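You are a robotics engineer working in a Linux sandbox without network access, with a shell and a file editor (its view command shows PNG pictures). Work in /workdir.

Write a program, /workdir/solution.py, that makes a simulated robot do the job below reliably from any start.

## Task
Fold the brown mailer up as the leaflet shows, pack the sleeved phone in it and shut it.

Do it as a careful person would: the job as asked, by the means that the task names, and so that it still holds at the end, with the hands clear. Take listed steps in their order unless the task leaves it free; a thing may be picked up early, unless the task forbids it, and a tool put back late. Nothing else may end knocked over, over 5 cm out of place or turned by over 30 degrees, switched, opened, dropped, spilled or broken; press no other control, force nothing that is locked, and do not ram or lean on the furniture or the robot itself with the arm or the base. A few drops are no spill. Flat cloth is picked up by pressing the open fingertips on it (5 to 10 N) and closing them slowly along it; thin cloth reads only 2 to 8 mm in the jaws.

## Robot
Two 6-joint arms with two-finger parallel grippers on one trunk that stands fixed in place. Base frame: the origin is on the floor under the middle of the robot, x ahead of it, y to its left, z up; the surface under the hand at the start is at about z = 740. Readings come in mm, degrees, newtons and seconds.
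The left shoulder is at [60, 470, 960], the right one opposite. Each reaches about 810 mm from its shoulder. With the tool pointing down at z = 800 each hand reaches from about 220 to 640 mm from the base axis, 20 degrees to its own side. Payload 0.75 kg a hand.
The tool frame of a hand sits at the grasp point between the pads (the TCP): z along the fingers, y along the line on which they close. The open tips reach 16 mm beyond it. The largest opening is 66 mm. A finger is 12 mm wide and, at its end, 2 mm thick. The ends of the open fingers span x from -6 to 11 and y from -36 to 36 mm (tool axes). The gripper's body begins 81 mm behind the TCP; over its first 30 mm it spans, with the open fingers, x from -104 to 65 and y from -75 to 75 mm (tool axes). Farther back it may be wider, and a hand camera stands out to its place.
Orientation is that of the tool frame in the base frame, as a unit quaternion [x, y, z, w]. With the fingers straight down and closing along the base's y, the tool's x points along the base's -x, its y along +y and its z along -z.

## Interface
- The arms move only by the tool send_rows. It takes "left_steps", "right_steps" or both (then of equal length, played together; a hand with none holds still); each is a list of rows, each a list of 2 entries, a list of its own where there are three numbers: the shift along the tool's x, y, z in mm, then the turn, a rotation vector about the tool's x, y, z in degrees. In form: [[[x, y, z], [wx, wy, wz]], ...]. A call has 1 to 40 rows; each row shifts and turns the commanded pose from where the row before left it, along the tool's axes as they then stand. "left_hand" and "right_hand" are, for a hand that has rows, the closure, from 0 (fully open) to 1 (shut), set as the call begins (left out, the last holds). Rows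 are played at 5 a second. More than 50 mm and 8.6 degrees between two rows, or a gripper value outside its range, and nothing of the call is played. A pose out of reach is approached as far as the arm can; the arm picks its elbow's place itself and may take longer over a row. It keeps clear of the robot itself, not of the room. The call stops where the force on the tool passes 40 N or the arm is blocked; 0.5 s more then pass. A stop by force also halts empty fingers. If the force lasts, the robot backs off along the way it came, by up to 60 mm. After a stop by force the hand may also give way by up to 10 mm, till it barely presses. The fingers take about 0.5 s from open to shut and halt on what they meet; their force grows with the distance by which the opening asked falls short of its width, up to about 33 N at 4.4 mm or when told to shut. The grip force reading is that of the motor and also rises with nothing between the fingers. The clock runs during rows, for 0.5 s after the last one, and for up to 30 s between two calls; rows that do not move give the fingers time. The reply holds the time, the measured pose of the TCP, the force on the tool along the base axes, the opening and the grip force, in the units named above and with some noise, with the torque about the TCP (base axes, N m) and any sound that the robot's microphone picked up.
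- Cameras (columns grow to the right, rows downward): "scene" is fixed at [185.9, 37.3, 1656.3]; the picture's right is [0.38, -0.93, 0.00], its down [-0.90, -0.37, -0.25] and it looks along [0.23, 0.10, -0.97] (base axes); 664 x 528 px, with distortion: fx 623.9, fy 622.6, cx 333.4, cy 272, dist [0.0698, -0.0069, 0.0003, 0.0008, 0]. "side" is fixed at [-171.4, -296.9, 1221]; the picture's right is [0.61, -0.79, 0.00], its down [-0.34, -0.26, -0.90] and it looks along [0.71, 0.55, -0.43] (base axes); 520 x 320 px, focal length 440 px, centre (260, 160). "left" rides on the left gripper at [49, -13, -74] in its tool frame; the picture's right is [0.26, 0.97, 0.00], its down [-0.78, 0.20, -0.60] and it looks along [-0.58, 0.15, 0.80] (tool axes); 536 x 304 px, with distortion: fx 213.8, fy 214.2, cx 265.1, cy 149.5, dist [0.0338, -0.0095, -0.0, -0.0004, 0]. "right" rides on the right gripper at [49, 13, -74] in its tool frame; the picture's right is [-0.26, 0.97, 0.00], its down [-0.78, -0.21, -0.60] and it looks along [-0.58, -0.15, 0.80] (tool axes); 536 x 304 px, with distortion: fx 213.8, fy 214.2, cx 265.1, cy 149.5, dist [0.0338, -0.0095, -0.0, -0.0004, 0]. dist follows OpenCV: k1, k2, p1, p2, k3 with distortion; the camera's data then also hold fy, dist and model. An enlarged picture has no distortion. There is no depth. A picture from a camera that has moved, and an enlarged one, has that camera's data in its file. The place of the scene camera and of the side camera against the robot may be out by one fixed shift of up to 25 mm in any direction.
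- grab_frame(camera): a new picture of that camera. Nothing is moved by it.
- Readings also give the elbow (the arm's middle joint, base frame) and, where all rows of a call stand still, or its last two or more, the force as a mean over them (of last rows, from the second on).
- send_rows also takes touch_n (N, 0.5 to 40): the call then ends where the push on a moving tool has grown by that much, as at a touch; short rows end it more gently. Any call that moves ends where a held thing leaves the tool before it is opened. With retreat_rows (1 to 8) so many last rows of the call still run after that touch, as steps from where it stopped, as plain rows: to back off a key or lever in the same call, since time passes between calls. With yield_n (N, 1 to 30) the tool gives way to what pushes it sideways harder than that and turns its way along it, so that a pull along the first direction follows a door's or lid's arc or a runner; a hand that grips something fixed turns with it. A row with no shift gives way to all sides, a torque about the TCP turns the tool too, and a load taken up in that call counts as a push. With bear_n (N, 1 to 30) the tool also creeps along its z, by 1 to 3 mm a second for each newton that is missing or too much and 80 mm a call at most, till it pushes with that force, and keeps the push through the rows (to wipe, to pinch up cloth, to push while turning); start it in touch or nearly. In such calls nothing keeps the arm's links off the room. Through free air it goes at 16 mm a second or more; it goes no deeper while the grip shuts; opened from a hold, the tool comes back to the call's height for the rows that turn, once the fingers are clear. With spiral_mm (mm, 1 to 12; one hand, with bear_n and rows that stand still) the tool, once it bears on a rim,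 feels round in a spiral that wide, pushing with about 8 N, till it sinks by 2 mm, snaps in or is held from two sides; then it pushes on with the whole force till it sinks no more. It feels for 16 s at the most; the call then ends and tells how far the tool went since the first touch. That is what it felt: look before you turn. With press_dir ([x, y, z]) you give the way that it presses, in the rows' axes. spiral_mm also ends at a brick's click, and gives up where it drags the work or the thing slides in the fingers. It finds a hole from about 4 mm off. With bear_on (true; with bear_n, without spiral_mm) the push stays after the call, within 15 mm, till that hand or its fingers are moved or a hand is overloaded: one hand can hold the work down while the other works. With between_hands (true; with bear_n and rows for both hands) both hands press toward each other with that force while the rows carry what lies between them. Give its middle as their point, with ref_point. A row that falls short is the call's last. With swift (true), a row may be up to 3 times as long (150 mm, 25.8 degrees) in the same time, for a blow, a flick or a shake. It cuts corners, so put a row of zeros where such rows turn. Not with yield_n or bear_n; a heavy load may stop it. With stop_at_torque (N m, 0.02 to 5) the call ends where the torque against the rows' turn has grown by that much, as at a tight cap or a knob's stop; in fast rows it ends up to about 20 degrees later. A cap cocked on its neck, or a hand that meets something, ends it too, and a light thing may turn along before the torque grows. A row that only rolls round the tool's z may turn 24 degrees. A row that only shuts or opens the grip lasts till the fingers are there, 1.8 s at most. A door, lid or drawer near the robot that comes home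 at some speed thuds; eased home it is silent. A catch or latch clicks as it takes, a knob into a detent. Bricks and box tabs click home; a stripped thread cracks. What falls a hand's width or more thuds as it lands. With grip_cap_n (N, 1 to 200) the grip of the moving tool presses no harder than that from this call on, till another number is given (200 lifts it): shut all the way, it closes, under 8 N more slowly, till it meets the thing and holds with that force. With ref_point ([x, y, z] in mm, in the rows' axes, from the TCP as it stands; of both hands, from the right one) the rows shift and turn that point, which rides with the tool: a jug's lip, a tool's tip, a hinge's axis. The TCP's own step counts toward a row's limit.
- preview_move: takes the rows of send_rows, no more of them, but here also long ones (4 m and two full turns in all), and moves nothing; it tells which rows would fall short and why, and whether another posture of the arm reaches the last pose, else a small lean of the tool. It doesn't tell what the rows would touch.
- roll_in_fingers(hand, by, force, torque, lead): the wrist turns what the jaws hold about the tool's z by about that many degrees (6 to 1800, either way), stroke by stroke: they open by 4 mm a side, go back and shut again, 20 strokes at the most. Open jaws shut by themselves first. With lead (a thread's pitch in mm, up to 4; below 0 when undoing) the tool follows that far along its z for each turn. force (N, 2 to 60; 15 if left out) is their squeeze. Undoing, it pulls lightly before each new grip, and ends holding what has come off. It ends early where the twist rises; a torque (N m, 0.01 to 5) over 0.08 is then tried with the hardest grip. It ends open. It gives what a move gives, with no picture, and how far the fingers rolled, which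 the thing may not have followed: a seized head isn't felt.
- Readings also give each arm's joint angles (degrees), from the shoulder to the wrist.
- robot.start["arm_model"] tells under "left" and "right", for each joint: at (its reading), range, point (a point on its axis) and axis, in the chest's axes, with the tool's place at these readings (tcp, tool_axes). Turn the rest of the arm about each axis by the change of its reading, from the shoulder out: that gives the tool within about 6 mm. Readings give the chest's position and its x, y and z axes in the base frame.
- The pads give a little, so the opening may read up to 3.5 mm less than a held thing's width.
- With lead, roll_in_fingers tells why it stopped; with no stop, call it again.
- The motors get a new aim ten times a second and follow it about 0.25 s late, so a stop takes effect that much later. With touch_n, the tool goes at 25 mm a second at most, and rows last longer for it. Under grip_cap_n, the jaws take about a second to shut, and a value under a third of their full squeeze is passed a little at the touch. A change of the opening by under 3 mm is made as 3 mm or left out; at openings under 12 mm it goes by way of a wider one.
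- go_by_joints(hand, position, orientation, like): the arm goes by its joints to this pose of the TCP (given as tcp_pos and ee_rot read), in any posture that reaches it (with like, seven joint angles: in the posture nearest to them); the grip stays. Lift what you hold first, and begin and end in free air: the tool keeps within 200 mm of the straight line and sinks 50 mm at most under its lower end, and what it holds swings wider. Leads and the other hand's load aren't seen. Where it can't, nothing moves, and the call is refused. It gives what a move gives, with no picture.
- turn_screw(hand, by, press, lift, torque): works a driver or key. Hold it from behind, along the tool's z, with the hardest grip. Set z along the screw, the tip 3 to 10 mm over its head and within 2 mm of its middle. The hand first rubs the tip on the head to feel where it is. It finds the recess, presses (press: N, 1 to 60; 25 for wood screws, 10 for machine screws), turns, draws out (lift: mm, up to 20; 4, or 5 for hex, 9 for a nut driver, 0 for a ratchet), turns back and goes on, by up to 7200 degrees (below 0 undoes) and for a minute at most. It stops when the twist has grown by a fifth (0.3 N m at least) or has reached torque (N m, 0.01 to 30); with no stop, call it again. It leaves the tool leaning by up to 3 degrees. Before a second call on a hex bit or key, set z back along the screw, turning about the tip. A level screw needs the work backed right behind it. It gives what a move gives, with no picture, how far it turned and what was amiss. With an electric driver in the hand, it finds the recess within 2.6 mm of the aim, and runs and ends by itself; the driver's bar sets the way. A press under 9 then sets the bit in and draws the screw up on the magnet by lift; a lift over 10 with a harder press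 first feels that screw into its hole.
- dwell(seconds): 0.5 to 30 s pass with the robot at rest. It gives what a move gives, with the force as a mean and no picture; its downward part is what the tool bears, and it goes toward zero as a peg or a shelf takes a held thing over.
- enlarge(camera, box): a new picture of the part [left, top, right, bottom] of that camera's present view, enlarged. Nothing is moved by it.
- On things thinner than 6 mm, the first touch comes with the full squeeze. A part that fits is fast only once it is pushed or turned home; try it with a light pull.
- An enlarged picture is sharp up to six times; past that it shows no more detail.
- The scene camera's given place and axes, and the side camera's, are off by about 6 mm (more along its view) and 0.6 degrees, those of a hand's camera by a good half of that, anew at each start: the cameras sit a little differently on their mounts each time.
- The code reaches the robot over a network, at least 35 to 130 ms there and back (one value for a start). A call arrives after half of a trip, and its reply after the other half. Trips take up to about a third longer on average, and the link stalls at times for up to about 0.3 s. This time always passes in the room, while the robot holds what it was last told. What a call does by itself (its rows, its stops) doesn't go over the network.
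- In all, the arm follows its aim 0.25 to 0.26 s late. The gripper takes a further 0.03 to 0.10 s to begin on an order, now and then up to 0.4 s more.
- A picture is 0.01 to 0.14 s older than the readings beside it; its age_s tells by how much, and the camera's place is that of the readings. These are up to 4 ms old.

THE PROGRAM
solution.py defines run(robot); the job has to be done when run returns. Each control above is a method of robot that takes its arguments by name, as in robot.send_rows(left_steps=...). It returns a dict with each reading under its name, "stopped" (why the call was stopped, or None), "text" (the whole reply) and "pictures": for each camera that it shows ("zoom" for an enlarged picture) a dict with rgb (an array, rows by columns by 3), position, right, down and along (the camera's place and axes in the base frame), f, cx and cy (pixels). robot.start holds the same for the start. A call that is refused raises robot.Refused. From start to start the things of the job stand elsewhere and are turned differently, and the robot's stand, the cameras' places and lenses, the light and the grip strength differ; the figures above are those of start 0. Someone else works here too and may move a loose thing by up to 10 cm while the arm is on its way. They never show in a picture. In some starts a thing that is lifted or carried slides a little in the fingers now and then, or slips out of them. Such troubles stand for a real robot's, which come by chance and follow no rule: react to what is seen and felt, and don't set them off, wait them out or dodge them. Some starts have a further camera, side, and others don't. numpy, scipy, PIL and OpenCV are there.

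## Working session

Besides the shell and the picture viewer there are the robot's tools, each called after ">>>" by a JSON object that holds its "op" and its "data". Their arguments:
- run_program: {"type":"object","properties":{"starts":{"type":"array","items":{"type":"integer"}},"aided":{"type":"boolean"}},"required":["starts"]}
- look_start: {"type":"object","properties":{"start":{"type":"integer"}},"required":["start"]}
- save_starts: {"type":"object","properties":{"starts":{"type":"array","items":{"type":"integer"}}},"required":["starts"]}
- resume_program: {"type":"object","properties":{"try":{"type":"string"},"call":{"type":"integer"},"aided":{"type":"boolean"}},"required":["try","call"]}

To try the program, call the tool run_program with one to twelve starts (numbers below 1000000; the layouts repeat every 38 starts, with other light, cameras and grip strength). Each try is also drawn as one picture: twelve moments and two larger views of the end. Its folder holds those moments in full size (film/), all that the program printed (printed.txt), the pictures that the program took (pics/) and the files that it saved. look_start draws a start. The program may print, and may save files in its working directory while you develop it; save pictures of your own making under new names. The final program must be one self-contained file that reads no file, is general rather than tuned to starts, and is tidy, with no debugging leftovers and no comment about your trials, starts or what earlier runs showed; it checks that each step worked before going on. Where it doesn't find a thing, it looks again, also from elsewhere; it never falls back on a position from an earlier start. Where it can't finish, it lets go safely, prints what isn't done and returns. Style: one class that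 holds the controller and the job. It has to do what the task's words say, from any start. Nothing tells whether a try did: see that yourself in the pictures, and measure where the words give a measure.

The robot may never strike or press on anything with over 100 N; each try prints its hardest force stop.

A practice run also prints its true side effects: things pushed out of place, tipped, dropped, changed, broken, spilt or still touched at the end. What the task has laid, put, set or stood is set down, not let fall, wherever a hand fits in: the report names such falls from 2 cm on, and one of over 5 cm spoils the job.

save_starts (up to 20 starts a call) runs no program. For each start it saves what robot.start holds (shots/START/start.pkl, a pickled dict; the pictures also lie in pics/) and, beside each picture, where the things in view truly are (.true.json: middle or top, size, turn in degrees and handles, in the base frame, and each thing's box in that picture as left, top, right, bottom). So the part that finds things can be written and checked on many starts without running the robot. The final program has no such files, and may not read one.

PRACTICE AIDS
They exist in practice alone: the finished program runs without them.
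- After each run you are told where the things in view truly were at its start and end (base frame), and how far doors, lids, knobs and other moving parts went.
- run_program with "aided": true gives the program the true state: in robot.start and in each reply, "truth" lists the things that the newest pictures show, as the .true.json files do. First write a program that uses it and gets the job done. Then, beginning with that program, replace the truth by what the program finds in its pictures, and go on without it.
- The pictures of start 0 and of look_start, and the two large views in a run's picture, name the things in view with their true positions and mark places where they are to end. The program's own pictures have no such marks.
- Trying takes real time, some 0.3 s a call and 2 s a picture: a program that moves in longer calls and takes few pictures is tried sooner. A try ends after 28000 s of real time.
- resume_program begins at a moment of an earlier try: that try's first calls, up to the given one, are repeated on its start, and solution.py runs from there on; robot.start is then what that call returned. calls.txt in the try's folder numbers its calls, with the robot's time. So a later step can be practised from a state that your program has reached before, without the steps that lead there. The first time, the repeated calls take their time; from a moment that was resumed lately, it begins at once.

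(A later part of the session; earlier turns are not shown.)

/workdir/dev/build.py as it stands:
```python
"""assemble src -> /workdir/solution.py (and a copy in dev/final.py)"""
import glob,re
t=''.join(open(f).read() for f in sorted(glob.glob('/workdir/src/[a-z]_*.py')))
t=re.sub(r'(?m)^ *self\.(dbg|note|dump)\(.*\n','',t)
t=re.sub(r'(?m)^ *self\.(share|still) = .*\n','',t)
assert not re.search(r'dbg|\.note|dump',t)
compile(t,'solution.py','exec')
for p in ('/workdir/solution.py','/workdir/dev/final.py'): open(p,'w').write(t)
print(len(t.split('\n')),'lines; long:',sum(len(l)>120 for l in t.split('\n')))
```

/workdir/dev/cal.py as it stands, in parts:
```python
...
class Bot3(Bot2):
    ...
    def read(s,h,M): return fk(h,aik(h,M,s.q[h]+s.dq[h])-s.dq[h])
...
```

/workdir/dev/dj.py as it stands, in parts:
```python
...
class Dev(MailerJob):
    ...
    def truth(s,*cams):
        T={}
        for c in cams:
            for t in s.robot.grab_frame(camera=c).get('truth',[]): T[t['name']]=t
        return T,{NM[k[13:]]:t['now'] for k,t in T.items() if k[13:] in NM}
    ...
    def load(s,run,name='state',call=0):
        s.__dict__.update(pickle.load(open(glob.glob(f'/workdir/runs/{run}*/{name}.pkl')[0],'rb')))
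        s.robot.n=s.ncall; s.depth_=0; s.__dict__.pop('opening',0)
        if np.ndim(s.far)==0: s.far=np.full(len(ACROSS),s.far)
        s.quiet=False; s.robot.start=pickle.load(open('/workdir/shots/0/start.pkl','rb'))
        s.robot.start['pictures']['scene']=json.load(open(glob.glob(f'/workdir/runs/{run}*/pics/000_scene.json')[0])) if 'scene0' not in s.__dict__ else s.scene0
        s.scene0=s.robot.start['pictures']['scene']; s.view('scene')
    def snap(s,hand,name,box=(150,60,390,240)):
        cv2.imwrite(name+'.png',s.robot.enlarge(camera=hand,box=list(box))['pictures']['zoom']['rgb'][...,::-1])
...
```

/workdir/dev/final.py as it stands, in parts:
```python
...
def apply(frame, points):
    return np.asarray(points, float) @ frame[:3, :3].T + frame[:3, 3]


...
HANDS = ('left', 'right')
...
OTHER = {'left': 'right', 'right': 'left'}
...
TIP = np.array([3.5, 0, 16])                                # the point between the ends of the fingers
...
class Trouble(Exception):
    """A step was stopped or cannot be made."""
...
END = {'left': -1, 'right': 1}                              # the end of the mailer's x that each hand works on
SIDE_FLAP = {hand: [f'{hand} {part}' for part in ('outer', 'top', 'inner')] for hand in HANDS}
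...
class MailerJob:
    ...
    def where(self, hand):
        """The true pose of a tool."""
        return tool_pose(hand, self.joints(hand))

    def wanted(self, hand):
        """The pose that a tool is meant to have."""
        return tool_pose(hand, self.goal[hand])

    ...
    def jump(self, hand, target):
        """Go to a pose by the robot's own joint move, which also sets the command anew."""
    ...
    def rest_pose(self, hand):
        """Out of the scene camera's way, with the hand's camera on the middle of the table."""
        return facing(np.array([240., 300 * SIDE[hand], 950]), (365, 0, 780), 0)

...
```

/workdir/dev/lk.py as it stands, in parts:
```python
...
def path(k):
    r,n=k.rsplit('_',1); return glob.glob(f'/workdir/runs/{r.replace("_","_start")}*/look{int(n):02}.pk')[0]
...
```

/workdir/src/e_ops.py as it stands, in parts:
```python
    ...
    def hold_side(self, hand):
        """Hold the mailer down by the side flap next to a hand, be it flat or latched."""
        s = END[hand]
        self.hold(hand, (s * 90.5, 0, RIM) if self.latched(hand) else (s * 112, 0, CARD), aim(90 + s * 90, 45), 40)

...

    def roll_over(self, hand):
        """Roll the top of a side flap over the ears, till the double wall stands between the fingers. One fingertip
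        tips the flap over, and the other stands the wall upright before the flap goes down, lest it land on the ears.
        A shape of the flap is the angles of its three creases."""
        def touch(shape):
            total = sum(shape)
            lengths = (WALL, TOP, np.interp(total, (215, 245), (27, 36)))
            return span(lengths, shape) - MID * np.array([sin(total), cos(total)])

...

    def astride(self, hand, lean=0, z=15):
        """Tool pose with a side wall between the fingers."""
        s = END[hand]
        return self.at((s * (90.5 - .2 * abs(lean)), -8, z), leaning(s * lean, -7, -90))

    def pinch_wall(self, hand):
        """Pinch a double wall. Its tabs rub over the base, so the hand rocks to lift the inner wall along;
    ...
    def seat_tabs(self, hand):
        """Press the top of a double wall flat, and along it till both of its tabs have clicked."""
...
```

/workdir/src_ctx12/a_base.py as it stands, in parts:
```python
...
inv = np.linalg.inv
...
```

```bash
cd /workdir/dev; cp -r ../src ../src_137; cat rp.py; cat rr.py; grep -n "DUMP l1[4-7]" ../runs/131_start314/trace.txt; ls ../runs/*/l1[0-9].pkl | cut -d/ -f3 | uniq
```

```text
"""replay an unrecorded unaided run from its pictures alone: python3 rp.py RUN ; dumps lN.pkl (ncall = the look's last call)"""
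from dry import *
from replay import Bot
import sys,os
class End(BaseException): pass
class RP(Dry):
    commands=MailerJob.commands; play=MailerJob.play; quiet=True
    def __init__(s,run):
        s.bot=Bot(run); super().__init__(None); s.robot=s.bot; s.n=0
        s.calls=[int(l.split()[0]) for l in open(s.bot.dir+'/calls.txt') if 'grab' in l or 'enlarge' in l]; s.total=len(s.bot.files)
        s.bot.start.update({h+'_opening':66 for h in HANDS}); s.reply=s.bot.start
    def dbg(s,*a,**k): pass
    def note(s,*a): pass
    def take(s,n,r,k): return MailerJob.take(s,n,r,k)
    def adjust(s,sc): MailerJob.adjust(s,sc)
    def find_thing(s,*a): return MailerJob.find_thing(s,*a)
    def check_still(s):
        if s.bot.files[0].endswith('scene.png') and not s.bot.files[1].endswith('zoom.png'): s.view('scene')
    def seat_tabs(s,h): super().seat_tabs(h); s.clicks=2
    def attempt(s,what,*a): was=getattr(s,'what',''); s.what=what; MailerJob.attempt(s,what,*a); s.what=was
    def look(s,*c):
        if not s.bot.files: raise End
        old=dict(s.angle); MailerJob.look(s,*c); s.n+=1; call=s.calls[s.total-len(s.bot.files)-1]
        print(s.n,call,s.what,f'{s.share:.2f}',s.box[:2,3].round(),round(yaw_of(s.box),1),' '.join(f'{SH(k)} {v:.0f}' for k,v in s.angle.items() if k in c or k in('front','back') or abs(v-old[k])>3),flush=True)
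        pickle.dump({k:v for k,v in s.__dict__.items() if k in('zero','mount','scene_frame','far','edge','box','angle','fixed','tray','tray_place','tray_moved','phone','surveys')}|{'ncall':call},open(f'{s.bot.dir}/l{s.n}.pkl','wb'))
j=RP(sys.argv[1])
try:
    for st in j.ALL: getattr(j,st)()
except (End,IndexError,Trouble) as e: print('end',repr(e))
"""replay a recorded unaided run through Dev: python3 rr.py 108_start163 ; writes out.txt, trace.txt and state dumps into the run dir"""
import sys,os; sys.path.insert(0,'/workdir/dev')
from dj import *
d=glob.glob('/workdir/runs/'+sys.argv[1]+'*')[0]; os.chdir(d)
for f in('trace.txt','log.txt'):
    if os.path.exists(f): os.remove(f)
class End(BaseException): pass
class Tape:
    class Refused(Exception): pass
    def __init__(s): s.f=open('rec.pk','rb'); s.start=pickle.load(s.f); s.i=0
    def __getattr__(s,n):
        def g(**k):
            try: m,kw,r=pickle.load(s.f)
            except EOFError: raise End
            s.i+=1
            if m!=n: print('DIVERGED',s.i,n,m,file=sys.__stdout__); raise End
            for a in k:
                x,y=k[a],kw.get(a)
                if a.endswith('steps') and y is not None: x,y=np.sum(x,0),np.sum(y,0)
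                if y is None or (x!=y if isinstance(x,str) else not np.allclose(x,y,atol=.3)): s.__dict__.setdefault('diff',[]).append((s.i,a))
            return r
        return g
class R(Dev):
    def dump(s,name='state',loud=True):
        pickle.dump({a:v for a,v in s.__dict__.items() if a not in('robot','reply','P','overview')}|{'ncall':s.robot.n},open(name+'.pkl','wb')); s.trace('DUMP',name,s.robot.n)
    def look(s,*c):
        super().look(*c); s.trace('LOOK',s.nlook); s.dump(f'l{s.nlook}')
tape=Tape(); tape.diff=[]
try: R(tape).main()
except End: pass
print(tape.i,'calls; differing',len(tape.diff),tape.diff[:6])
156:578 DUMP l14 578
172:618 DUMP l15 618
174:621 DUMP l16 621
192:668 DUMP l17 668
108_start153
108_start161
108_start163
108_start223
121_start296
122_start296
131_start314
```

View /workdir/runs/137_start318/film.png

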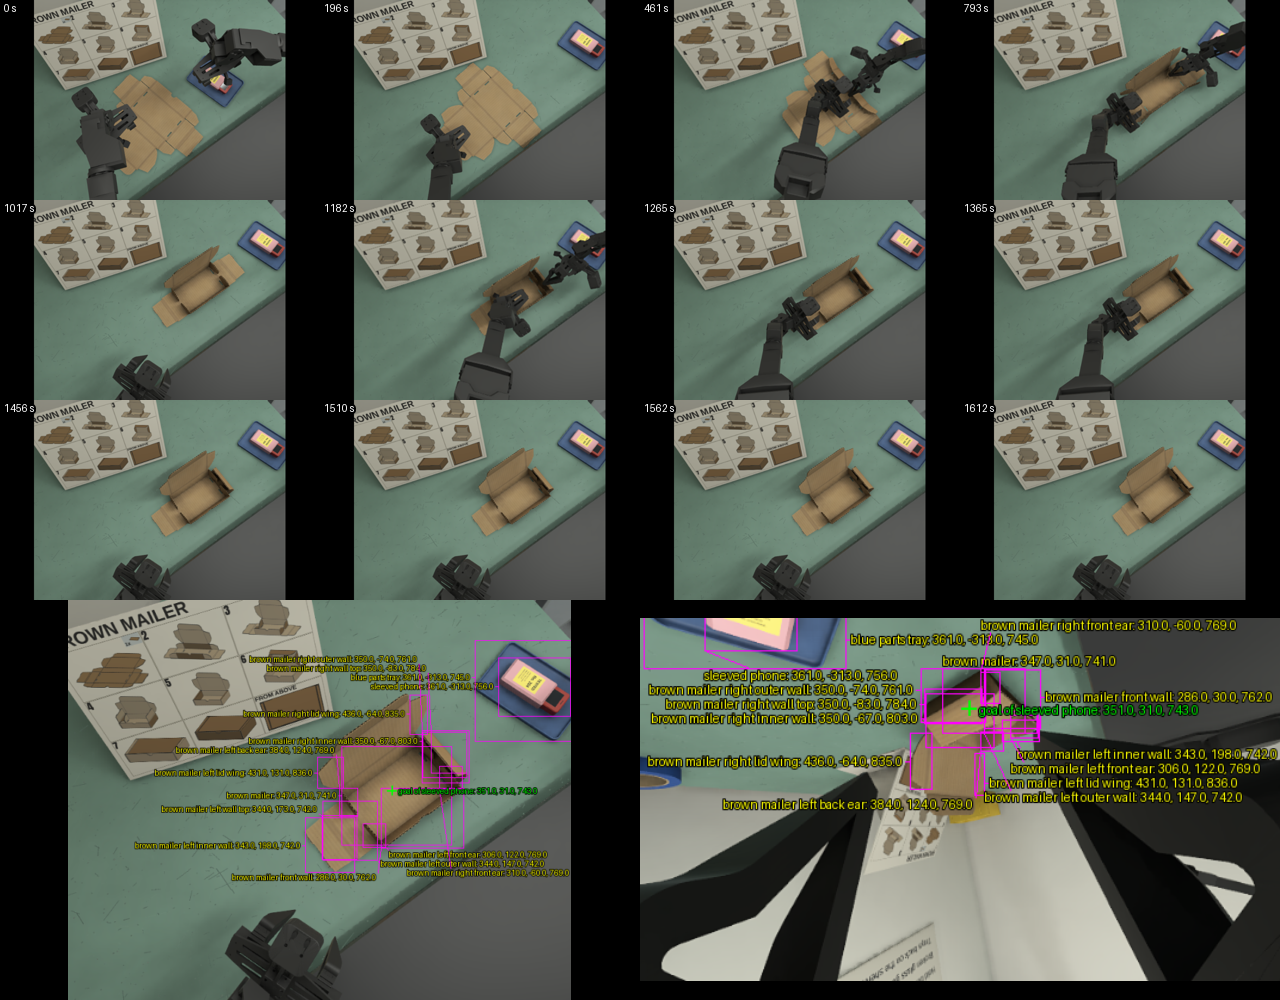

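```bash
cd /workdir/dev; (timeout 400 python3 rp.py 137_start318 > /tmp/rp318.txt 2>&1 &) ; sleep 2; timeout 400 python3 rp.py 137_start316 > /tmp/rp316.txt 2>&1; sleep 3; tail -22 /tmp/rp318.txt | cut -c1-150; tail -22 /tmp/rp316.txt | cut -c1-150
```

```text
16 574 raise the right side wall 0.98 [349.  40.] -91.1 front 88 back 87 Router 51 Rinner 18
17 602 latch the right side wall 0.96 [349.  39.] -90.6 front 87 back 85 Router 50 Rtop 76 Rinner -4
18 605 latch the right side wall 0.98 [349.  39.] -90.6 front 87 back 85 Router 53 Rinner 17
latch the right side wall: once more
19 633 raise the right side wall 0.96 [348.  39.] -90.0 front 87 back 84 Router 51 Rtop 76 Rinner -6
20 636 raise the right side wall 0.97 [348.  39.] -90.1 front 87 back 84 Router 53 Rinner 18
21 665 latch the right side wall 0.92 [347.  39.] -90.1 front 86 back 83 Router 51 Rtop 63 Rinner 11
22 668 latch the right side wall 0.92 [347.  39.] -90.1 front 86 back 83 Router 53 Rinner 18
latch the right side wall: once more
23 697 raise the right side wall 0.90 [346.  39.] -89.8 front 85 back 83 Router 52 Rtop 65 Rinner 8
24 700 raise the right side wall 0.91 [346.  39.] -89.8 front 85 back 82 Router 54 Rinner 18
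25 728 latch the right side wall 0.97 [347.  39.] -89.7 front 76 back 76 tuck 21 Router 54 Rtop 80 Rinner -11
26 731 latch the right side wall 0.97 [347.  39.] -89.7 front 75 back 76 tuck 18 Router 56 Rinner 19
latch the right side wall: once more
27 759 raise the right side wall 0.96 [348.  37.] -89.2 front 72 back 72 Router 58 Rtop 57 Rinner 16
28 762 raise the right side wall 0.97 [348.  37.] -89.2 front 71 back 72 Router 58 Rinner 19
29 791 latch the right side wall 0.98 [349.  36.] -88.9 front 71 back 72 Router 58 Rtop 57 Rinner 17
30 794 latch the right side wall 0.97 [349.  36.] -88.9 front 71 back 72 Router 58 Rinner 19
latch the right side wall: once more
31 822 raise the right side wall 0.98 [350.  34.] -88.2 front 71 back 72 Router 60 Rtop 54 Rinner 19
32 825 raise the right side wall 0.97 [350.  34.] -88.2 front 71 back 72 Router 59 Rinner 19
end IndexError('list index out of range')
16 597 raise the right side wall 0.96 [349.  42.] -89.9 front 87 back 86 Router 51 Rinner 22
17 626 latch the right side wall 0.92 [351.  42.] -90.5 front 86 back 85 Router 52 Rtop 69 Rinner 4
18 629 latch the right side wall 0.93 [351.  42.] -90.5 front 85 back 85 Router 52 Rinner 22
latch the right side wall: once more
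19 657 raise the right side wall 0.90 [353.  41.] -90.9 front 85 back 84 Router 53 Rtop 73 Rinner -0
20 660 raise the right side wall 0.92 [353.  41.] -90.9 front 85 back 84 Router 53 Rinner 22
21 688 latch the right side wall 0.95 [355.  43.] -91.1 front 84 back 84 Router 54 Rtop 60 Rinner 14
22 691 latch the right side wall 0.96 [355.  43.] -91.1 front 83 back 84 Router 54 Rinner 22
latch the right side wall: once more
23 719 raise the right side wall 0.96 [355.  42.] -90.8 front 73 back 73 tuck 19 Router 57 Rtop 47 Rinner 28
24 722 raise the right side wall 0.94 [355.  42.] -90.7 front 72 back 72 Router 57 Rinner 22
25 750 latch the right side wall 0.98 [355.  41.] -90.6 front 70 back 71 Router 58 Rtop 59 Rinner 16
26 753 latch the right side wall 0.97 [355.  41.] -90.5 front 70 back 72 Router 58 Rinner 21
latch the right side wall: once more
27 781 raise the right side wall 0.97 [356.  40.] -90.6 front 70 back 71 Router 59 Rtop 58 Rinner 17
28 784 raise the right side wall 0.97 [356.  40.] -90.6 front 70 back 71 Router 59 Rinner 22
29 812 latch the right side wall 0.97 [357.  40.] -90.4 front 70 back 72 Router 60 Rtop 59 Rinner 14
30 815 latch the right side wall 0.97 [357.  40.] -90.4 front 70 back 72 Router 60 Rinner 20
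latch the right side wall: once more
31 843 raise the right side wall 0.96 [358.  38.] -90.0 front 70 back 72 Router 60 Rtop 54 Rinner 21
32 846 raise the right side wall 0.96 [358.  39.] -90.1 front 70 back 72 Router 60 Rinner 22
end IndexError('list index out of range')
```

```bash
cd /workdir; cat > dev/rolltest.py <<'EOF'
import sys; sys.path.insert(0,'/workdir/dev')
from dj import *
class D(Dev):
    def dbg(s,tag,hand=None,cams=None):
        if tag[:4] not in ('roll','bend','end','rock','pres','star'): return
        T,a=s.truth('scene',hand); Mi=inv(s.box); w=s.reply[hand+'_opening']; c=s.contact[hand]; c=np.array([c[0],np.sign(c[1])*w/2,c[2]]); m=T.get('brown mailer',{})
        sg=END[hand]; pt=apply(Mi@s.where(hand),c); er=apply(Mi@s.where(hand),TIP)-apply(Mi@s.wanted(hand),TIP); F=s.reply[hand+'_ft_force']@s.box[:3,:3]
        print(f"{tag:8} a {93.2-sg*pt[0]:4.1f} z {pt[2]:4.1f} e {-sg*er[0]:4.1f} {er[2]:4.1f} w {w} g {s.reply[hand+'_gripper_force']} F {sg*F[0]:4.1f} {F[2]:4.1f} |",*[a.get(n,'-') for n in SIDE_FLAP[hand]],'| ears',a.get(hand+' front ear','-'),a.get(hand+' back ear','-'),'| fb',a.get('front','-'),a.get('back','-'),*m.get('centre',[])[:2])
def go(robot,run,dump,hand,cls=D,more=True):
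    j=cls(robot); j.load(run,dump)
    for h in HANDS: j.jump(h,j.rest_pose(h))
    j.dbg('start',hand)
    j.hold_side(OTHER[hand]); j.clicks=0
    try:
        j.roll_over(hand)
        if more: j.pinch_wall(hand); j.seat_tabs(hand)
    except Trouble as t: print(t)
    print('clicks',j.clicks); return j
EOF
cat > solution.py <<'EOF'
import sys; sys.path.insert(0,'/workdir/dev')
from rolltest import *
def run(robot):
    j=go(robot,'137_start318','l16','right')
    j.snap('right','s1',(100,30,436,290))
EOF
```

```text
(no output)
```

>>> {"op": "resume_program", "data": {"try": "137_start318", "call": 574, "aided": true}}

```text
start 318: the program ran to its end; ended at 1241 s after 31 calls; force stops 0; side effects: rb tray was pushed out of place; return box right side is still touched; return box right roll is still touched; return box right inner is still touched; return box left side is still touched; picture: runs/138_start318/film.png
truly, at the start (base frame, mm): brown mailer middle [387.0, 201.0, 741.0], turned 13.0 degrees; sleeved phone middle [362.0, -58.0, 756.0], turned 106.0 degrees; brown mailer inside top [386.0, 205.0, 743.0], turned 13.0 degrees; brown mailer lid middle [352.0, 348.0, 741.0], turned to -0.0 degrees (shut 90.0, open 0.0); blue parts tray middle [362.0, -58.0, 745.0], turned 106.0 degrees; brown mailer back wall middle [369.0, 275.0, 741.0], turned to -0.0 degrees (shut 90.0, open 0.0); brown mailer tuck flap middle [336.0, 418.0, 741.0], turned to -0.0 degrees (shut 90.0, open 0.0); brown mailer right lid wing middle [447.0, 372.0, 741.0], turned to 0.0 degrees (shut 90.0, open 0.0); brown mailer left front ear middle [294.0, 102.0, 741.0], turned to -0.0 degrees (shut 90.0, open 0.0); brown mailer left lid wing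 middle [256.0, 328.0, 741.0], turned to 0.0 degrees (shut 90.0, open 0.0); brown mailer front wall middle [404.0, 127.0, 741.0], turned to 0.0 degrees (shut 90.0, open 0.0); brown mailer right back ear middle [479.0, 300.0, 741.0], turned to 0.0 degrees (shut 90.0, open 0.0); brown mailer left back ear middle [259.0, 248.0, 741.0], turned to 0.0 degrees (shut 90.0, open 0.0); brown mailer left outer wall middle [274.0, 174.0, 741.0], turned to 0.0 degrees (shut 90.0, open 0.0); brown mailer right outer wall middle [499.0, 227.0, 741.0], turned to 0.0 degrees (shut 90.0, open 0.0); brown mailer left wall top middle [248.0, 168.0, 741.0], turned to 0.0 degrees (shut 90.0, open 0.0)
truly, at the end (base frame, mm): brown mailer middle [348.0, 37.0, 741.0], turned -91.0 degrees; sleeved phone middle [361.0, -313.0, 756.0], turned 106.0 degrees; brown mailer inside top [352.0, 37.0, 743.0], turned -91.0 degrees; brown mailer left outer wall middle [350.0, 153.0, 741.0], turned to -0.0 degrees (shut 90.0, open 0.0); brown mailer right inner wall middle [346.0, -28.0, 796.0], turned to 13.8 degrees (shut 90.0, open 0.0); brown mailer right wall top middle [345.0, -52.0, 788.0], turned to 58.2 degrees (shut 90.0, open 0.0); brown mailer left wall top middle [351.0, 179.0, 741.0], turned to 0.3 degrees (shut 90.0, open 0.0); brown mailer left front ear middle [318.0, 130.0, 764.0], turned to 86.3 degrees (shut 90.0, open 0.0); brown mailer left back ear middle [383.0, 128.0, 765.0], turned to 85.8 degrees (shut 90.0, open 0.0); brown mailer right outer wall middle [345.0, -55.0, 764.0], turned to 91.6 degrees (shut 90.0, open 0.0); brown mailer right front ear middle [311.0, -42.0, 764.0], turned to 115.4 degrees (shut 90.0, open 0.0); brown mailer left inner wall middle [352.0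, 205.0, 742.0], turned to -0.0 degrees (shut 90.0, open 0.0); brown mailer right back ear middle [380.0, -46.0, 765.0], turned to 108.9 degrees (shut 90.0, open 0.0); brown mailer right lid wing middle [408.0, -62.0, 841.0], turned to 0.1 degrees (shut 90.0, open 0.0); brown mailer left lid wing middle [412.0, 134.0, 841.0], turned to 0.3 degrees (shut 90.0, open 0.0); brown mailer front wall middle [292.0, 39.0, 764.0], turned to 86.7 degrees (shut 90.0, open 0.0)
truly, parts that move: brown mailer lid turns from 90 (shut) to 0 (open) degrees: -0 at the start, -0.1 to 13.5 on the way, 0.5 at the end; brown mailer back wall turns from 90 (shut) to 0 (open) degrees: -0 at the start, -0.1 to 152.1 on the way, 85.8 at the end; brown mailer tuck flap turns from 90 (shut) to 0 (open) degrees: -0 at the start, -0.2 to 33 on the way, 16.3 at the end; brown mailer right lid wing turns from 90 (shut) to 0 (open) degrees: 0 at the start, 0 to 0.2 on the way, 0.1 at the end; brown mailer left front ear turns from 90 (shut) to 0 (open) degrees: -0 at the start, -28.1 to 149.9 on the way, 86.3 at the end; brown mailer left lid wing turns from 90 (shut) to 0 (open) degrees: 0 at the start, 0 to 0.5 on the way, 0.3 at the end; brown mailer front wall turns from 90 (shut) to 0 (open) degrees: 0 at the start, -0.3 to 146.7 on the way, 86.7 at the end; brown mailer right back ear turns from 90 (shut) to 0 (open) degrees: 0 at the start, -44.2 to 144.9 on the way, 108.9 at the end
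start    a -249.6 z 208.7 e -0.6 -1.3 w 66.0 g 0.1 F -0.3  0.3 | 50.8 57.2 13.7 | ears 87.3 - | fb - - 346.0 38.0
bend     a  9.5 z 57.4 e -2.3 -1.5 w 37.0 g 0.2 F  5.5  2.4 | 64.5 76.6 16.0 | ears 87.3 85.4 | fb 87.4 - 348.0 37.0
bend     a 21.4 z 58.8 e  2.2  1.4 w 37.0 g 0.0 F  7.0  3.4 | 75.4 70.4 15.7 | ears 87.7 87.2 | fb 87.4 - 348.0 37.0
bend     a 28.4 z 59.3 e  3.8  5.3 w 36.7 g 0.0 F  6.2  7.4 | 84.4 63.3 14.9 | ears 88.8 88.6 | fb 87.4 - 348.0 37.0
bend     a 35.2 z 60.2 e  4.7 12.5 w 37.9 g 2.7 F 18.7 18.0 | 91.5 57.5 13.8 | ears 112.9 107.1 | fb 86.8 - 348.0 37.0
roll 205 a 35.9 z 59.6 e  3.1 21.8 w 37.9 g 3.0 F 20.8 25.0 | 91.6 58.2 13.8 | ears 115.4 108.9 | fb 86.7 - 348.0 37.0
the flap has jammed on the ears
clicks 0
```

```bash
cd /workdir/dev; cat > /tmp/e5.py <<'EOF'
p='/workdir/src/e_ops.py'; t=open(p).read(); o=open('/workdir/src_ctx19/e_ops.py').read()
cut=lambda t:(t.index('    def roll_over'),t.index('    def astride'))
a,b=cut(t); c,d=cut(o)
old=o[c:d].rstrip('\n')+'''
        if apply(self.where(hand) - self.wanted(hand), TIP)[2] > 14:
            raise Trouble('the flap has jammed on the ears')

'''
open(p,'w').write(t[:a]+old+t[b:])
EOF
python3 /tmp/e5.py; diff -r ../src_ctx19 ../src; cat > ../solution.py <<'EOF'
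import sys; sys.path.insert(0,'/workdir/dev')
from rolltest import *
def run(robot):
    j=go(robot,'137_start318','l16','right')
EOF
```

```text
diff -r ../src_ctx19/e_ops.py ../src/e_ops.py
31c31
<         self.hold(hand, (s * 88, 0, RIM) if self.latched(hand) else (s * 112, 0, CARD), aim(90 + s * 90, 45), 40)
---
>         self.hold(hand, (s * 90.5, 0, RIM) if self.latched(hand) else (s * 112, 0, CARD), aim(90 + s * 90, 45), 40)
386a387,388
>         if apply(self.where(hand) - self.wanted(hand), TIP)[2] > 14:
>             raise Trouble('the flap has jammed on the ears')
diff -r ../src_ctx19/g_job.py ../src/g_job.py
165d164
<             creased = False                                 # a wall that springs open has its top creased anew
173a173
>             creased = False                                 # a wall that springs open has its top creased anew
```

>>> {"op": "resume_program", "data": {"try": "137_start318", "call": 574, "aided": true}}

```text
start 318: the program ran to its end; ended at 1285 s after 61 calls; force stops 0; side effects: rb tray was pushed out of place; return box left side is still touched; picture: runs/139_start318/film.png
truly, at the start (base frame, mm): brown mailer middle [387.0, 201.0, 741.0], turned 13.0 degrees; sleeved phone middle [362.0, -58.0, 756.0], turned 106.0 degrees; brown mailer inside top [386.0, 205.0, 743.0], turned 13.0 degrees; brown mailer lid middle [352.0, 348.0, 741.0], turned to -0.0 degrees (shut 90.0, open 0.0); blue parts tray middle [362.0, -58.0, 745.0], turned 106.0 degrees; brown mailer back wall middle [369.0, 275.0, 741.0], turned to -0.0 degrees (shut 90.0, open 0.0); brown mailer tuck flap middle [336.0, 418.0, 741.0], turned to -0.0 degrees (shut 90.0, open 0.0); brown mailer right lid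 wing middle [447.0, 372.0, 741.0], turned to 0.0 degrees (shut 90.0, open 0.0); brown mailer left front ear middle [294.0, 102.0, 741.0], turned to -0.0 degrees (shut 90.0, open 0.0); brown mailer left lid wing middle [256.0, 328.0, 741.0], turned to 0.0 degrees (shut 90.0, open 0.0); brown mailer front wall middle [404.0, 127.0, 741.0], turned to 0.0 degrees (shut 90.0, open 0.0); brown mailer right back ear middle [479.0, 300.0, 741.0], turned to 0.0 degrees (shut 90.0, open 0.0); brown mailer left back ear middle [259.0, 248.0, 741.0], turned to 0.0 degrees (shut 90.0, open 0.0); brown mailer left outer wall middle [274.0, 174.0, 741.0], turned to 0.0 degrees (shut 90.0, open 0.0); brown mailer right outer wall middle [499.0, 227.0, 741.0], turned to 0.0 degrees (shut 90.0, open 0.0); brown mailer left wall top middle [248.0, 168.0, 741.0], turned to 0.0 degrees (shut 90.0, open 0.0)
truly, at the end (base frame, mm): brown mailer middle [343.0, 23.0, 741.0], turned -92.0 degrees; sleeved phone middle [361.0, -313.0, 756.0], turned 106.0 degrees; brown mailer inside top [347.0, 23.0, 743.0], turned -92.0 degrees; brown mailer left outer wall middle [347.0, 139.0, 741.0], turned to -0.1 degrees (shut 90.0, open 0.0); brown mailer left wall top middle [349.0, 165.0, 741.0], turned to 1.4 degrees (shut 90.0, open 0.0); brown mailer left back ear middle [378.0, 114.0, 763.0], turned to 85.7 degrees (shut 90.0, open 0.0); brown mailer left front ear middle [315.0, 116.0, 763.0], turned to 86.2 degrees (shut 90.0, open 0.0); brown mailer left inner wall middle [350.0, 190.0, 742.0], turned to 0.1 degrees (shut 90.0, open 0.0); brown mailer left lid wing middle [404.0, 119.0, 841.0], turned to 0.2 degrees (shut 90.0, open 0.0); brown mailer front wall middle [288.0, 26.0,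 764.0], turned to 88.1 degrees (shut 90.0, open 0.0); brown mailer back wall middle [398.0, 21.0, 764.0], turned to 88.2 degrees (shut 90.0, open 0.0); brown mailer lid middle [400.0, 21.0, 839.0], turned to 0.2 degrees (shut 90.0, open 0.0); brown mailer tuck flap middle [396.0, 21.0, 910.0], turned to 16.2 degrees (shut 90.0, open 0.0); brown mailer right inner wall middle [339.0, -63.0, 764.0], turned to 84.6 degrees (shut 90.0, open 0.0); brown mailer right wall top middle [339.0, -67.0, 786.0], turned to 94.5 degrees (shut 90.0, open 0.0); brown mailer right front ear middle [308.0, -65.0, 763.0], turned to 89.4 degrees (shut 90.0, open 0.0)
truly, parts that move: brown mailer lid turns from 90 (shut) to 0 (open) degrees: -0 at the start, -0 to 0.5 on the way, 0.2 at the end; brown mailer back wall turns from 90 (shut) to 0 (open) degrees: -0 at the start, -0 to 88.2 on the way, 88.2 at the end; brown mailer tuck flap turns from 90 (shut) to 0 (open) degrees: -0 at the start, -0 to 16.3 on the way, 16.2 at the end; brown mailer right lid wing turns from 90 (shut) to 0 (open) degrees: 0 at the start, 0 to 0.1 on the way, 0.1 at the end; brown mailer left front ear turns from 90 (shut) to 0 (open) degrees: -0 at the start, -0 to 86.3 on the way, 86.2 at the end; brown mailer left lid wing turns from 90 (shut) to 0 (open) degrees: 0 at the start, 0 to 0.3 on the way, 0.2 at the end; brown mailer front wall turns from 90 (shut) to 0 (open) degrees: 0 at the start, 0 to 88.1 on the way, 88.1 at the end; brown mailer right back ear turns from 90 (shut) to 0 (open) degrees: 0 at the start, 0 to 101.5 on the way, 89.4 at the end
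start    a -249.7 z 208.5 e -0.8 -1.5 w 66.0 g 0.0 F  0.5  0.9 | 50.8 57.2 13.7 | ears 87.3 - | fb - - 346.0 38.0
bend     a  3.9 z 57.8 e -1.7 -1.6 w 47.8 g 0.1 F  5.6  1.9 | 62.8 74.4 15.4 | ears 87.3 85.1 | fb 87.4 - 348.0 37.0
bend     a 18.0 z 46.1 e -3.8 -3.9 w 48.0 g 0.2 F  5.8  3.4 | 75.1 88.8 17.9 | ears 87.7 87.2 | fb 87.4 - 348.0 37.0
bend     a 27.5 z 38.2 e -3.1 -2.8 w 48.0 g 0.3 F  4.3  4.4 | 88.4 89.1 22.1 | ears 89.3 101.5 | fb 87.4 - 348.0 37.0
roll 205 a 25.9 z 36.0 e -2.7 -2.3 w 33.1 g 0.8 F  5.9  4.6 | 85.0 90.9 28.3 | ears 88.9 88.9 | fb 87.4 - 348.0 37.0
roll 218 a 24.6 z 30.1 e -2.3 -2.0 w 29.5 g 1.2 F  6.2  5.0 | 87.8 98.9 30.2 | ears 89.2 89.2 | fb 87.4 - 348.0 37.0
roll 232 a 25.5 z 22.9 e -2.0 -0.2 w 29.5 g 0.8 F  5.7  5.9 | 88.1 98.6 41.0 | ears 89.3 89.3 | fb 87.4 - 348.0 37.0
roll 245 a 22.1 z 13.8 e -1.6 -0.6 w 25.4 g 1.6 F  7.3  4.3 | 88.5 98.4 54.7 | ears 89.3 89.3 | fb 87.4 - 348.0 37.0
rocked   a  1.9 z 14.1 e -2.0 -1.9 w 9.1 g 15.8 F -7.9 -2.2 | 89.9 70.8 109.3 | ears 89.5 89.5 | fb 87.3 - 348.0 36.0
HEARD click, click
pressed  a  4.5 z 45.7 e -0.3 -1.9 w 0.0 g 24.9 F -12.0 26.4 | 89.4 95.2 85.3 | ears 89.4 89.4 | fb 88.0 - 348.0 36.0
clicks 2
```

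```bash
cd /workdir/dev; python3 build.py; cp final.py final_140.py; cp -r ../src ../src_140; head -3 ../solution.py
```

```text
1906 lines; long: 0
"""Fold the brown mailer, pack the sleeved phone in it and shut it.

The job follows the leaflet: front and back walls up, ears in, side walls up and rolled over till their tabs
```

>>> {"op": "run_program", "data": {"starts": [327,328,329,330,331,332,333,335,336,337,338,339]}}

```text
start 327: the program ran to its end; ended at 2205 s after 1105 calls; force stops 0; side effects: none; picture: runs/140_start327/film.png
truly, at the start (base frame, mm): brown mailer middle [498.0, 254.0, 741.0], turned 36.0 degrees; sleeved phone middle [413.0, -51.0, 756.0], turned -148.0 degrees; brown mailer inside top [496.0, 257.0, 743.0], turned 36.0 degrees; blue parts tray middle [413.0, -51.0, 745.0], turned -148.0 degrees; brown mailer left lid wing middle [330.0, 322.0, 741.0], turned to 0.0 degrees (shut 90.0, open 0.0); brown mailer left back ear middle [363.0, 249.0, 741.0], turned to 0.0 degrees (shut 90.0, open 0.0); brown mailer lid middle [410.0, 377.0, 741.0], turned to -0.0 degrees (shut 90.0, open 0.0); brown mailer back wall middle [454.0, 316.0, 741.0], turned to -0.0 degrees (shut 90.0, open 0.0); brown mailer left inner wall middle [362.0, 157.0, 741.0], turned to 0.0 degrees (shut 90.0, open 0.0); brown mailer tuck flap middle [369.0, 435.0, 741.0], turned to -0.0 degrees (shut 90.0, open 0.0); brown mailer left outer wall middle [404.0, 186.0, 741.0], turned to 0.0 degrees (shut 90.0, open 0.0); brown mailer left wall top middle [383.0, 171.0, 741.0], turned to 0.0 degrees (shut 90.0, open 0.0); brown mailer left front ear middle [450.0, 127.0, 741.0], turned to -0.0 degrees (shut 90.0, open 0.0); brown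 mailer right lid wing middle [489.0, 436.0, 741.0], turned to 0.0 degrees (shut 90.0, open 0.0); brown mailer right back ear middle [547.0, 381.0, 741.0], turned to 0.0 degrees (shut 90.0, open 0.0); brown mailer front wall middle [543.0, 192.0, 741.0], turned to 0.0 degrees (shut 90.0, open 0.0)
truly, at the end (base frame, mm): brown mailer middle [374.0, 218.0, 741.0], turned -90.0 degrees; sleeved phone middle [382.0, 216.0, 755.0], turned 178.0 degrees; brown mailer inside top [378.0, 218.0, 743.0], turned -90.0 degrees; brown mailer left wall top middle [374.0, 308.0, 786.0], turned to 93.6 degrees (shut 90.0, open 0.0); brown mailer left front ear middle [343.0, 308.0, 763.0], turned to 89.4 degrees (shut 90.0, open 0.0); brown mailer front wall middle [320.0, 218.0, 764.0], turned to 89.3 degrees (shut 90.0, open 0.0); brown mailer tuck flap middle [323.0, 218.0, 763.0], turned to 87.9 degrees (shut 90.0, open 0.0); brown mailer left lid wing middle [374.0, 300.0, 768.0], turned to 89.6 degrees (shut 90.0, open 0.0); brown mailer left outer wall middle [374.0, 311.0, 764.0], turned to 89.4 degrees (shut 90.0, open 0.0); brown mailer left inner wall middle [374.0, 304.0, 764.0], turned to 85.5 degrees (shut 90.0, open 0.0); brown mailer lid middle [375.0, 218.0, 784.0], turned to 91.5 degrees (shut 90.0, open 0.0); brown mailer left back ear middle [405.0, 308.0, 762.0], turned to 89.5 degrees (shut 90.0, open 0.0); brown mailer right wall top middle [375.0, 128.0, 786.0], turned to 93.8 degrees (shut 90.0, open 0.0); brown mailer back wall middle [428.0, 218.0, 764.0], turned to 91.0 degrees (shut 90.0, open 0.0); brown mailer right front ear middle [343.0, 128.0, 763.0], turned to 89.4 degrees (shut 90.0, open 0.0); brown mailer right lid wing middle [374.0,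 138.0, 768.0], turned to 97.7 degrees (shut 90.0, open 0.0)
truly, parts that move: brown mailer left lid wing turns from 90 (shut) to 0 (open) degrees: 0 at the start, 0 to 161.6 on the way, 89.6 at the end; brown mailer left back ear turns from 90 (shut) to 0 (open) degrees: 0 at the start, -68.2 to 148 on the way, 89.5 at the end; brown mailer lid turns from 90 (shut) to 0 (open) degrees: -0 at the start, -3.8 to 91.5 on the way, 91.5 at the end; brown mailer back wall turns from 90 (shut) to 0 (open) degrees: -0 at the start, -0.1 to 159.1 on the way, 91 at the end; brown mailer left inner wall turns from 90 (shut) to 0 (open) degrees: 0 at the start, 0 to 109.8 on the way, 85.5 at the end; brown mailer tuck flap turns from 90 (shut) to 0 (open) degrees: -0 at the start, -0.2 to 111.7 on the way, 87.9 at the end; brown mailer left outer wall turns from 90 (shut) to 0 (open) degrees: 0 at the start, -0.3 to 90.6 on the way, 89.4 at the end; brown mailer left wall top turns from 90 (shut) to 0 (open) degrees: 0 at the start, -0.2 to 99.1 on the way, 93.6 at the end
lay the blank ready: once more
lay the blank ready: once more
lay the blank ready: once more
move the mailer: once more
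The phone is packed and the mailer is shut.

start 328: the program ran to its end; ended at 2072 s after 1059 calls; force stops 0; side effects: none; picture: runs/140_start328/film.png
truly, at the start (base frame, mm): brown mailer middle [408.0, 93.0, 741.0], turned -67.0 degrees; sleeved phone middle [487.0, -209.0, 756.0], turned 61.0 degrees; brown mailer inside top [412.0, 95.0, 743.0], turned -67.0 degrees; brown mailer left outer wall middle [363.0, 200.0, 741.0], turned to 0.0 degrees (shut 90.0, open 0.0); brown mailer left wall top middle [353.0, 224.0, 741.0], turned to 0.0 degrees (shut 90.0, open 0.0); brown mailer left inner wall middle [344.0, 247.0, 741.0], turned to 0.0 degrees (shut 90.0, open 0.0); brown mailer left back ear middle [434.0, 226.0, 741.0], turned to 0.0 degrees (shut 90.0, open 0.0); brown mailer left front ear middle [295.0, 169.0, 741.0], turned to -0.0 degrees (shut 90.0, open 0.0); brown mailer back wall middle [479.0, 122.0, 741.0], turned to -0.0 degrees (shut 90.0, open 0.0); brown mailer front wall middle [337.0, 64.0, 741.0], turned to 0.0 degrees (shut 90.0, open 0.0); brown mailer left lid wing middle [512.0, 242.0, 741.0], turned to 0.0 degrees (shut 90.0, open 0.0); brown mailer lid middle [548.0, 151.0, 741.0], turned to -0.0 degrees (shut 90.0, open 0.0); brown mailer right outer wall middle [452.0, -14.0, 741.0], turned to 0.0 degrees (shut 90.0, open 0.0); brown mailer right back ear middle [521.0, 18.0, 741.0], turned to 0.0 degrees (shut 90.0, open 0.0); brown mailer right front ear middle [382.0, -40.0, 741.0], turned to -0.0 degrees (shut 90.0, open 0.0); brown mailer tuck flap middle [614.0, 178.0, 741.0], turned to -0.0 degrees (shut 90.0, open 0.0)
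truly, at the end (base frame, mm): brown mailer middle [381.0, 52.0, 741.0], turned -91.0 degrees; sleeved phone middle [392.0, 50.0, 755.0], turned -2.0 degrees; brown mailer inside top [385.0, 52.0, 743.0], turned -91.0 degrees; brown mailer left wall top middle [383.0, 142.0, 786.0], turned to 93.4 degrees (shut 90.0, open 0.0); brown mailer left front ear middle [351.0, 143.0, 763.0], turned to 89.4 degrees (shut 90.0, open 0.0); brown mailer left outer wall middle [383.0, 146.0, 764.0], turned to 89.4 degrees (shut 90.0, open 0.0); brown mailer left lid wing middle [382.0, 134.0, 768.0], turned to 89.5 degrees (shut 90.0, open 0.0); brown mailer left inner wall middle [383.0, 139.0, 764.0], turned to 85.7 degrees (shut 90.0, open 0.0); brown mailer left back ear middle [413.0, 142.0, 762.0], turned to 89.5 degrees (shut 90.0, open 0.0); brown mailer front wall middle [327.0, 53.0, 764.0], turned to 89.3 degrees (shut 90.0, open 0.0); brown mailer tuck flap middle [330.0, 53.0, 763.0], turned to 88.0 degrees (shut 90.0, open 0.0); brown mailer lid middle [382.0, 52.0, 784.0], turned to 91.4 degrees (shut 90.0, open 0.0); blue parts tray middle [489.0, -209.0, 745.0], turned 62.0 degrees; brown mailer right wall top middle [379.0, -38.0, 786.0], turned to 94.5 degrees (shut 90.0, open 0.0); brown mailer right front ear middle [348.0, -37.0, 763.0], turned to 89.4 degrees (shut 90.0, open 0.0); brown mailer right outer wall middle [379.0, -41.0, 764.0], turned to 89.4 degrees (shut 90.0, open 0.0)
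truly, parts that move: brown mailer left outer wall turns from 90 (shut) to 0 (open) degrees: 0 at the start, -0.3 to 90.6 on the way, 89.4 at the end; brown mailer left wall top turns from 90 (shut) to 0 (open) degrees: 0 at the start, -0.2 to 98.4 on the way, 93.4 at the end; brown mailer left inner wall turns from 90 (shut) to 0 (open) degrees: 0 at the start, -0.1 to 109 on the way, 85.7 at the end; brown mailer left back ear turns from 90 (shut) to 0 (open) degrees: 0 at the start, -36.8 to 148.2 on the way, 89.5 at the end; brown mailer left front ear turns from 90 (shut) to 0 (open) degrees: -0 at the start, -39.8 to 152.1 on the way, 89.4 at the end; brown mailer back wall turns from 90 (shut) to 0 (open) degrees: -0 at the start, -0.1 to 150.2 on the way, 91.1 at the end; brown mailer front wall turns from 90 (shut) to 0 (open) degrees: 0 at the start, -0.1 to 149.3 on the way, 89.3 at the end; brown mailer left lid wing turns from 90 (shut) to 0 (open) degrees: 0 at the start, 0 to 160.8 on the way, 89.5 at the end
lay the blank ready: once more
lift the tuck flap: once more
The phone is packed and the mailer is shut.

start 329: the program ran to its end; ended at 2240 s after 1130 calls; force stops 0; side effects: none; picture: runs/140_start329/film.png
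truly, at the start (base frame, mm): brown mailer middle [374.0, 25.0, 741.0], turned -91.0 degrees; sleeved phone middle [375.0, -280.0, 756.0], turned -137.0 degrees; brown mailer inside top [378.0, 25.0, 743.0], turned -91.0 degrees; blue parts tray middle [375.0, -280.0, 745.0], turned -137.0 degrees; brown mailer left front ear middle [301.0, 140.0, 741.0], turned to -0.0 degrees (shut 90.0, open 0.0); brown mailer left outer wall middle [377.0, 141.0, 741.0], turned to 0.0 degrees (shut 90.0, open 0.0); brown mailer left wall top middle [377.0, 167.0, 741.0], turned to 0.0 degrees (shut 90.0, open 0.0); brown mailer left inner wall middle [378.0, 192.0, 741.0], turned to 0.0 degrees (shut 90.0, open 0.0); brown mailer front wall middle [298.0, 27.0, 741.0], turned to 0.0 degrees (shut 90.0, open 0.0); brown mailer left back ear middle [452.0, 136.0, 741.0], turned to 0.0 degrees (shut 90.0, open 0.0); brown mailer back wall middle [451.0, 23.0, 741.0], turned to -0.0 degrees (shut 90.0, open 0.0); brown mailer right inner wall middle [370.0, -142.0, 741.0], turned to 0.0 degrees (shut 90.0, open 0.0); brown mailer right wall top middle [371.0, -117.0, 741.0], turned to 0.0 degrees (shut 90.0, open 0.0); brown mailer left lid wing middle [530.0, 119.0, 741.0], turned to 0.0 degrees (shut 90.0, open 0.0); brown mailer right back ear middle [446.0, -90.0, 741.0], turned to 0.0 degrees (shut 90.0, open 0.0); brown mailer right outer wall middle [371.0, -91.0, 741.0], turned to 0.0 degrees (shut 90.0, open 0.0)
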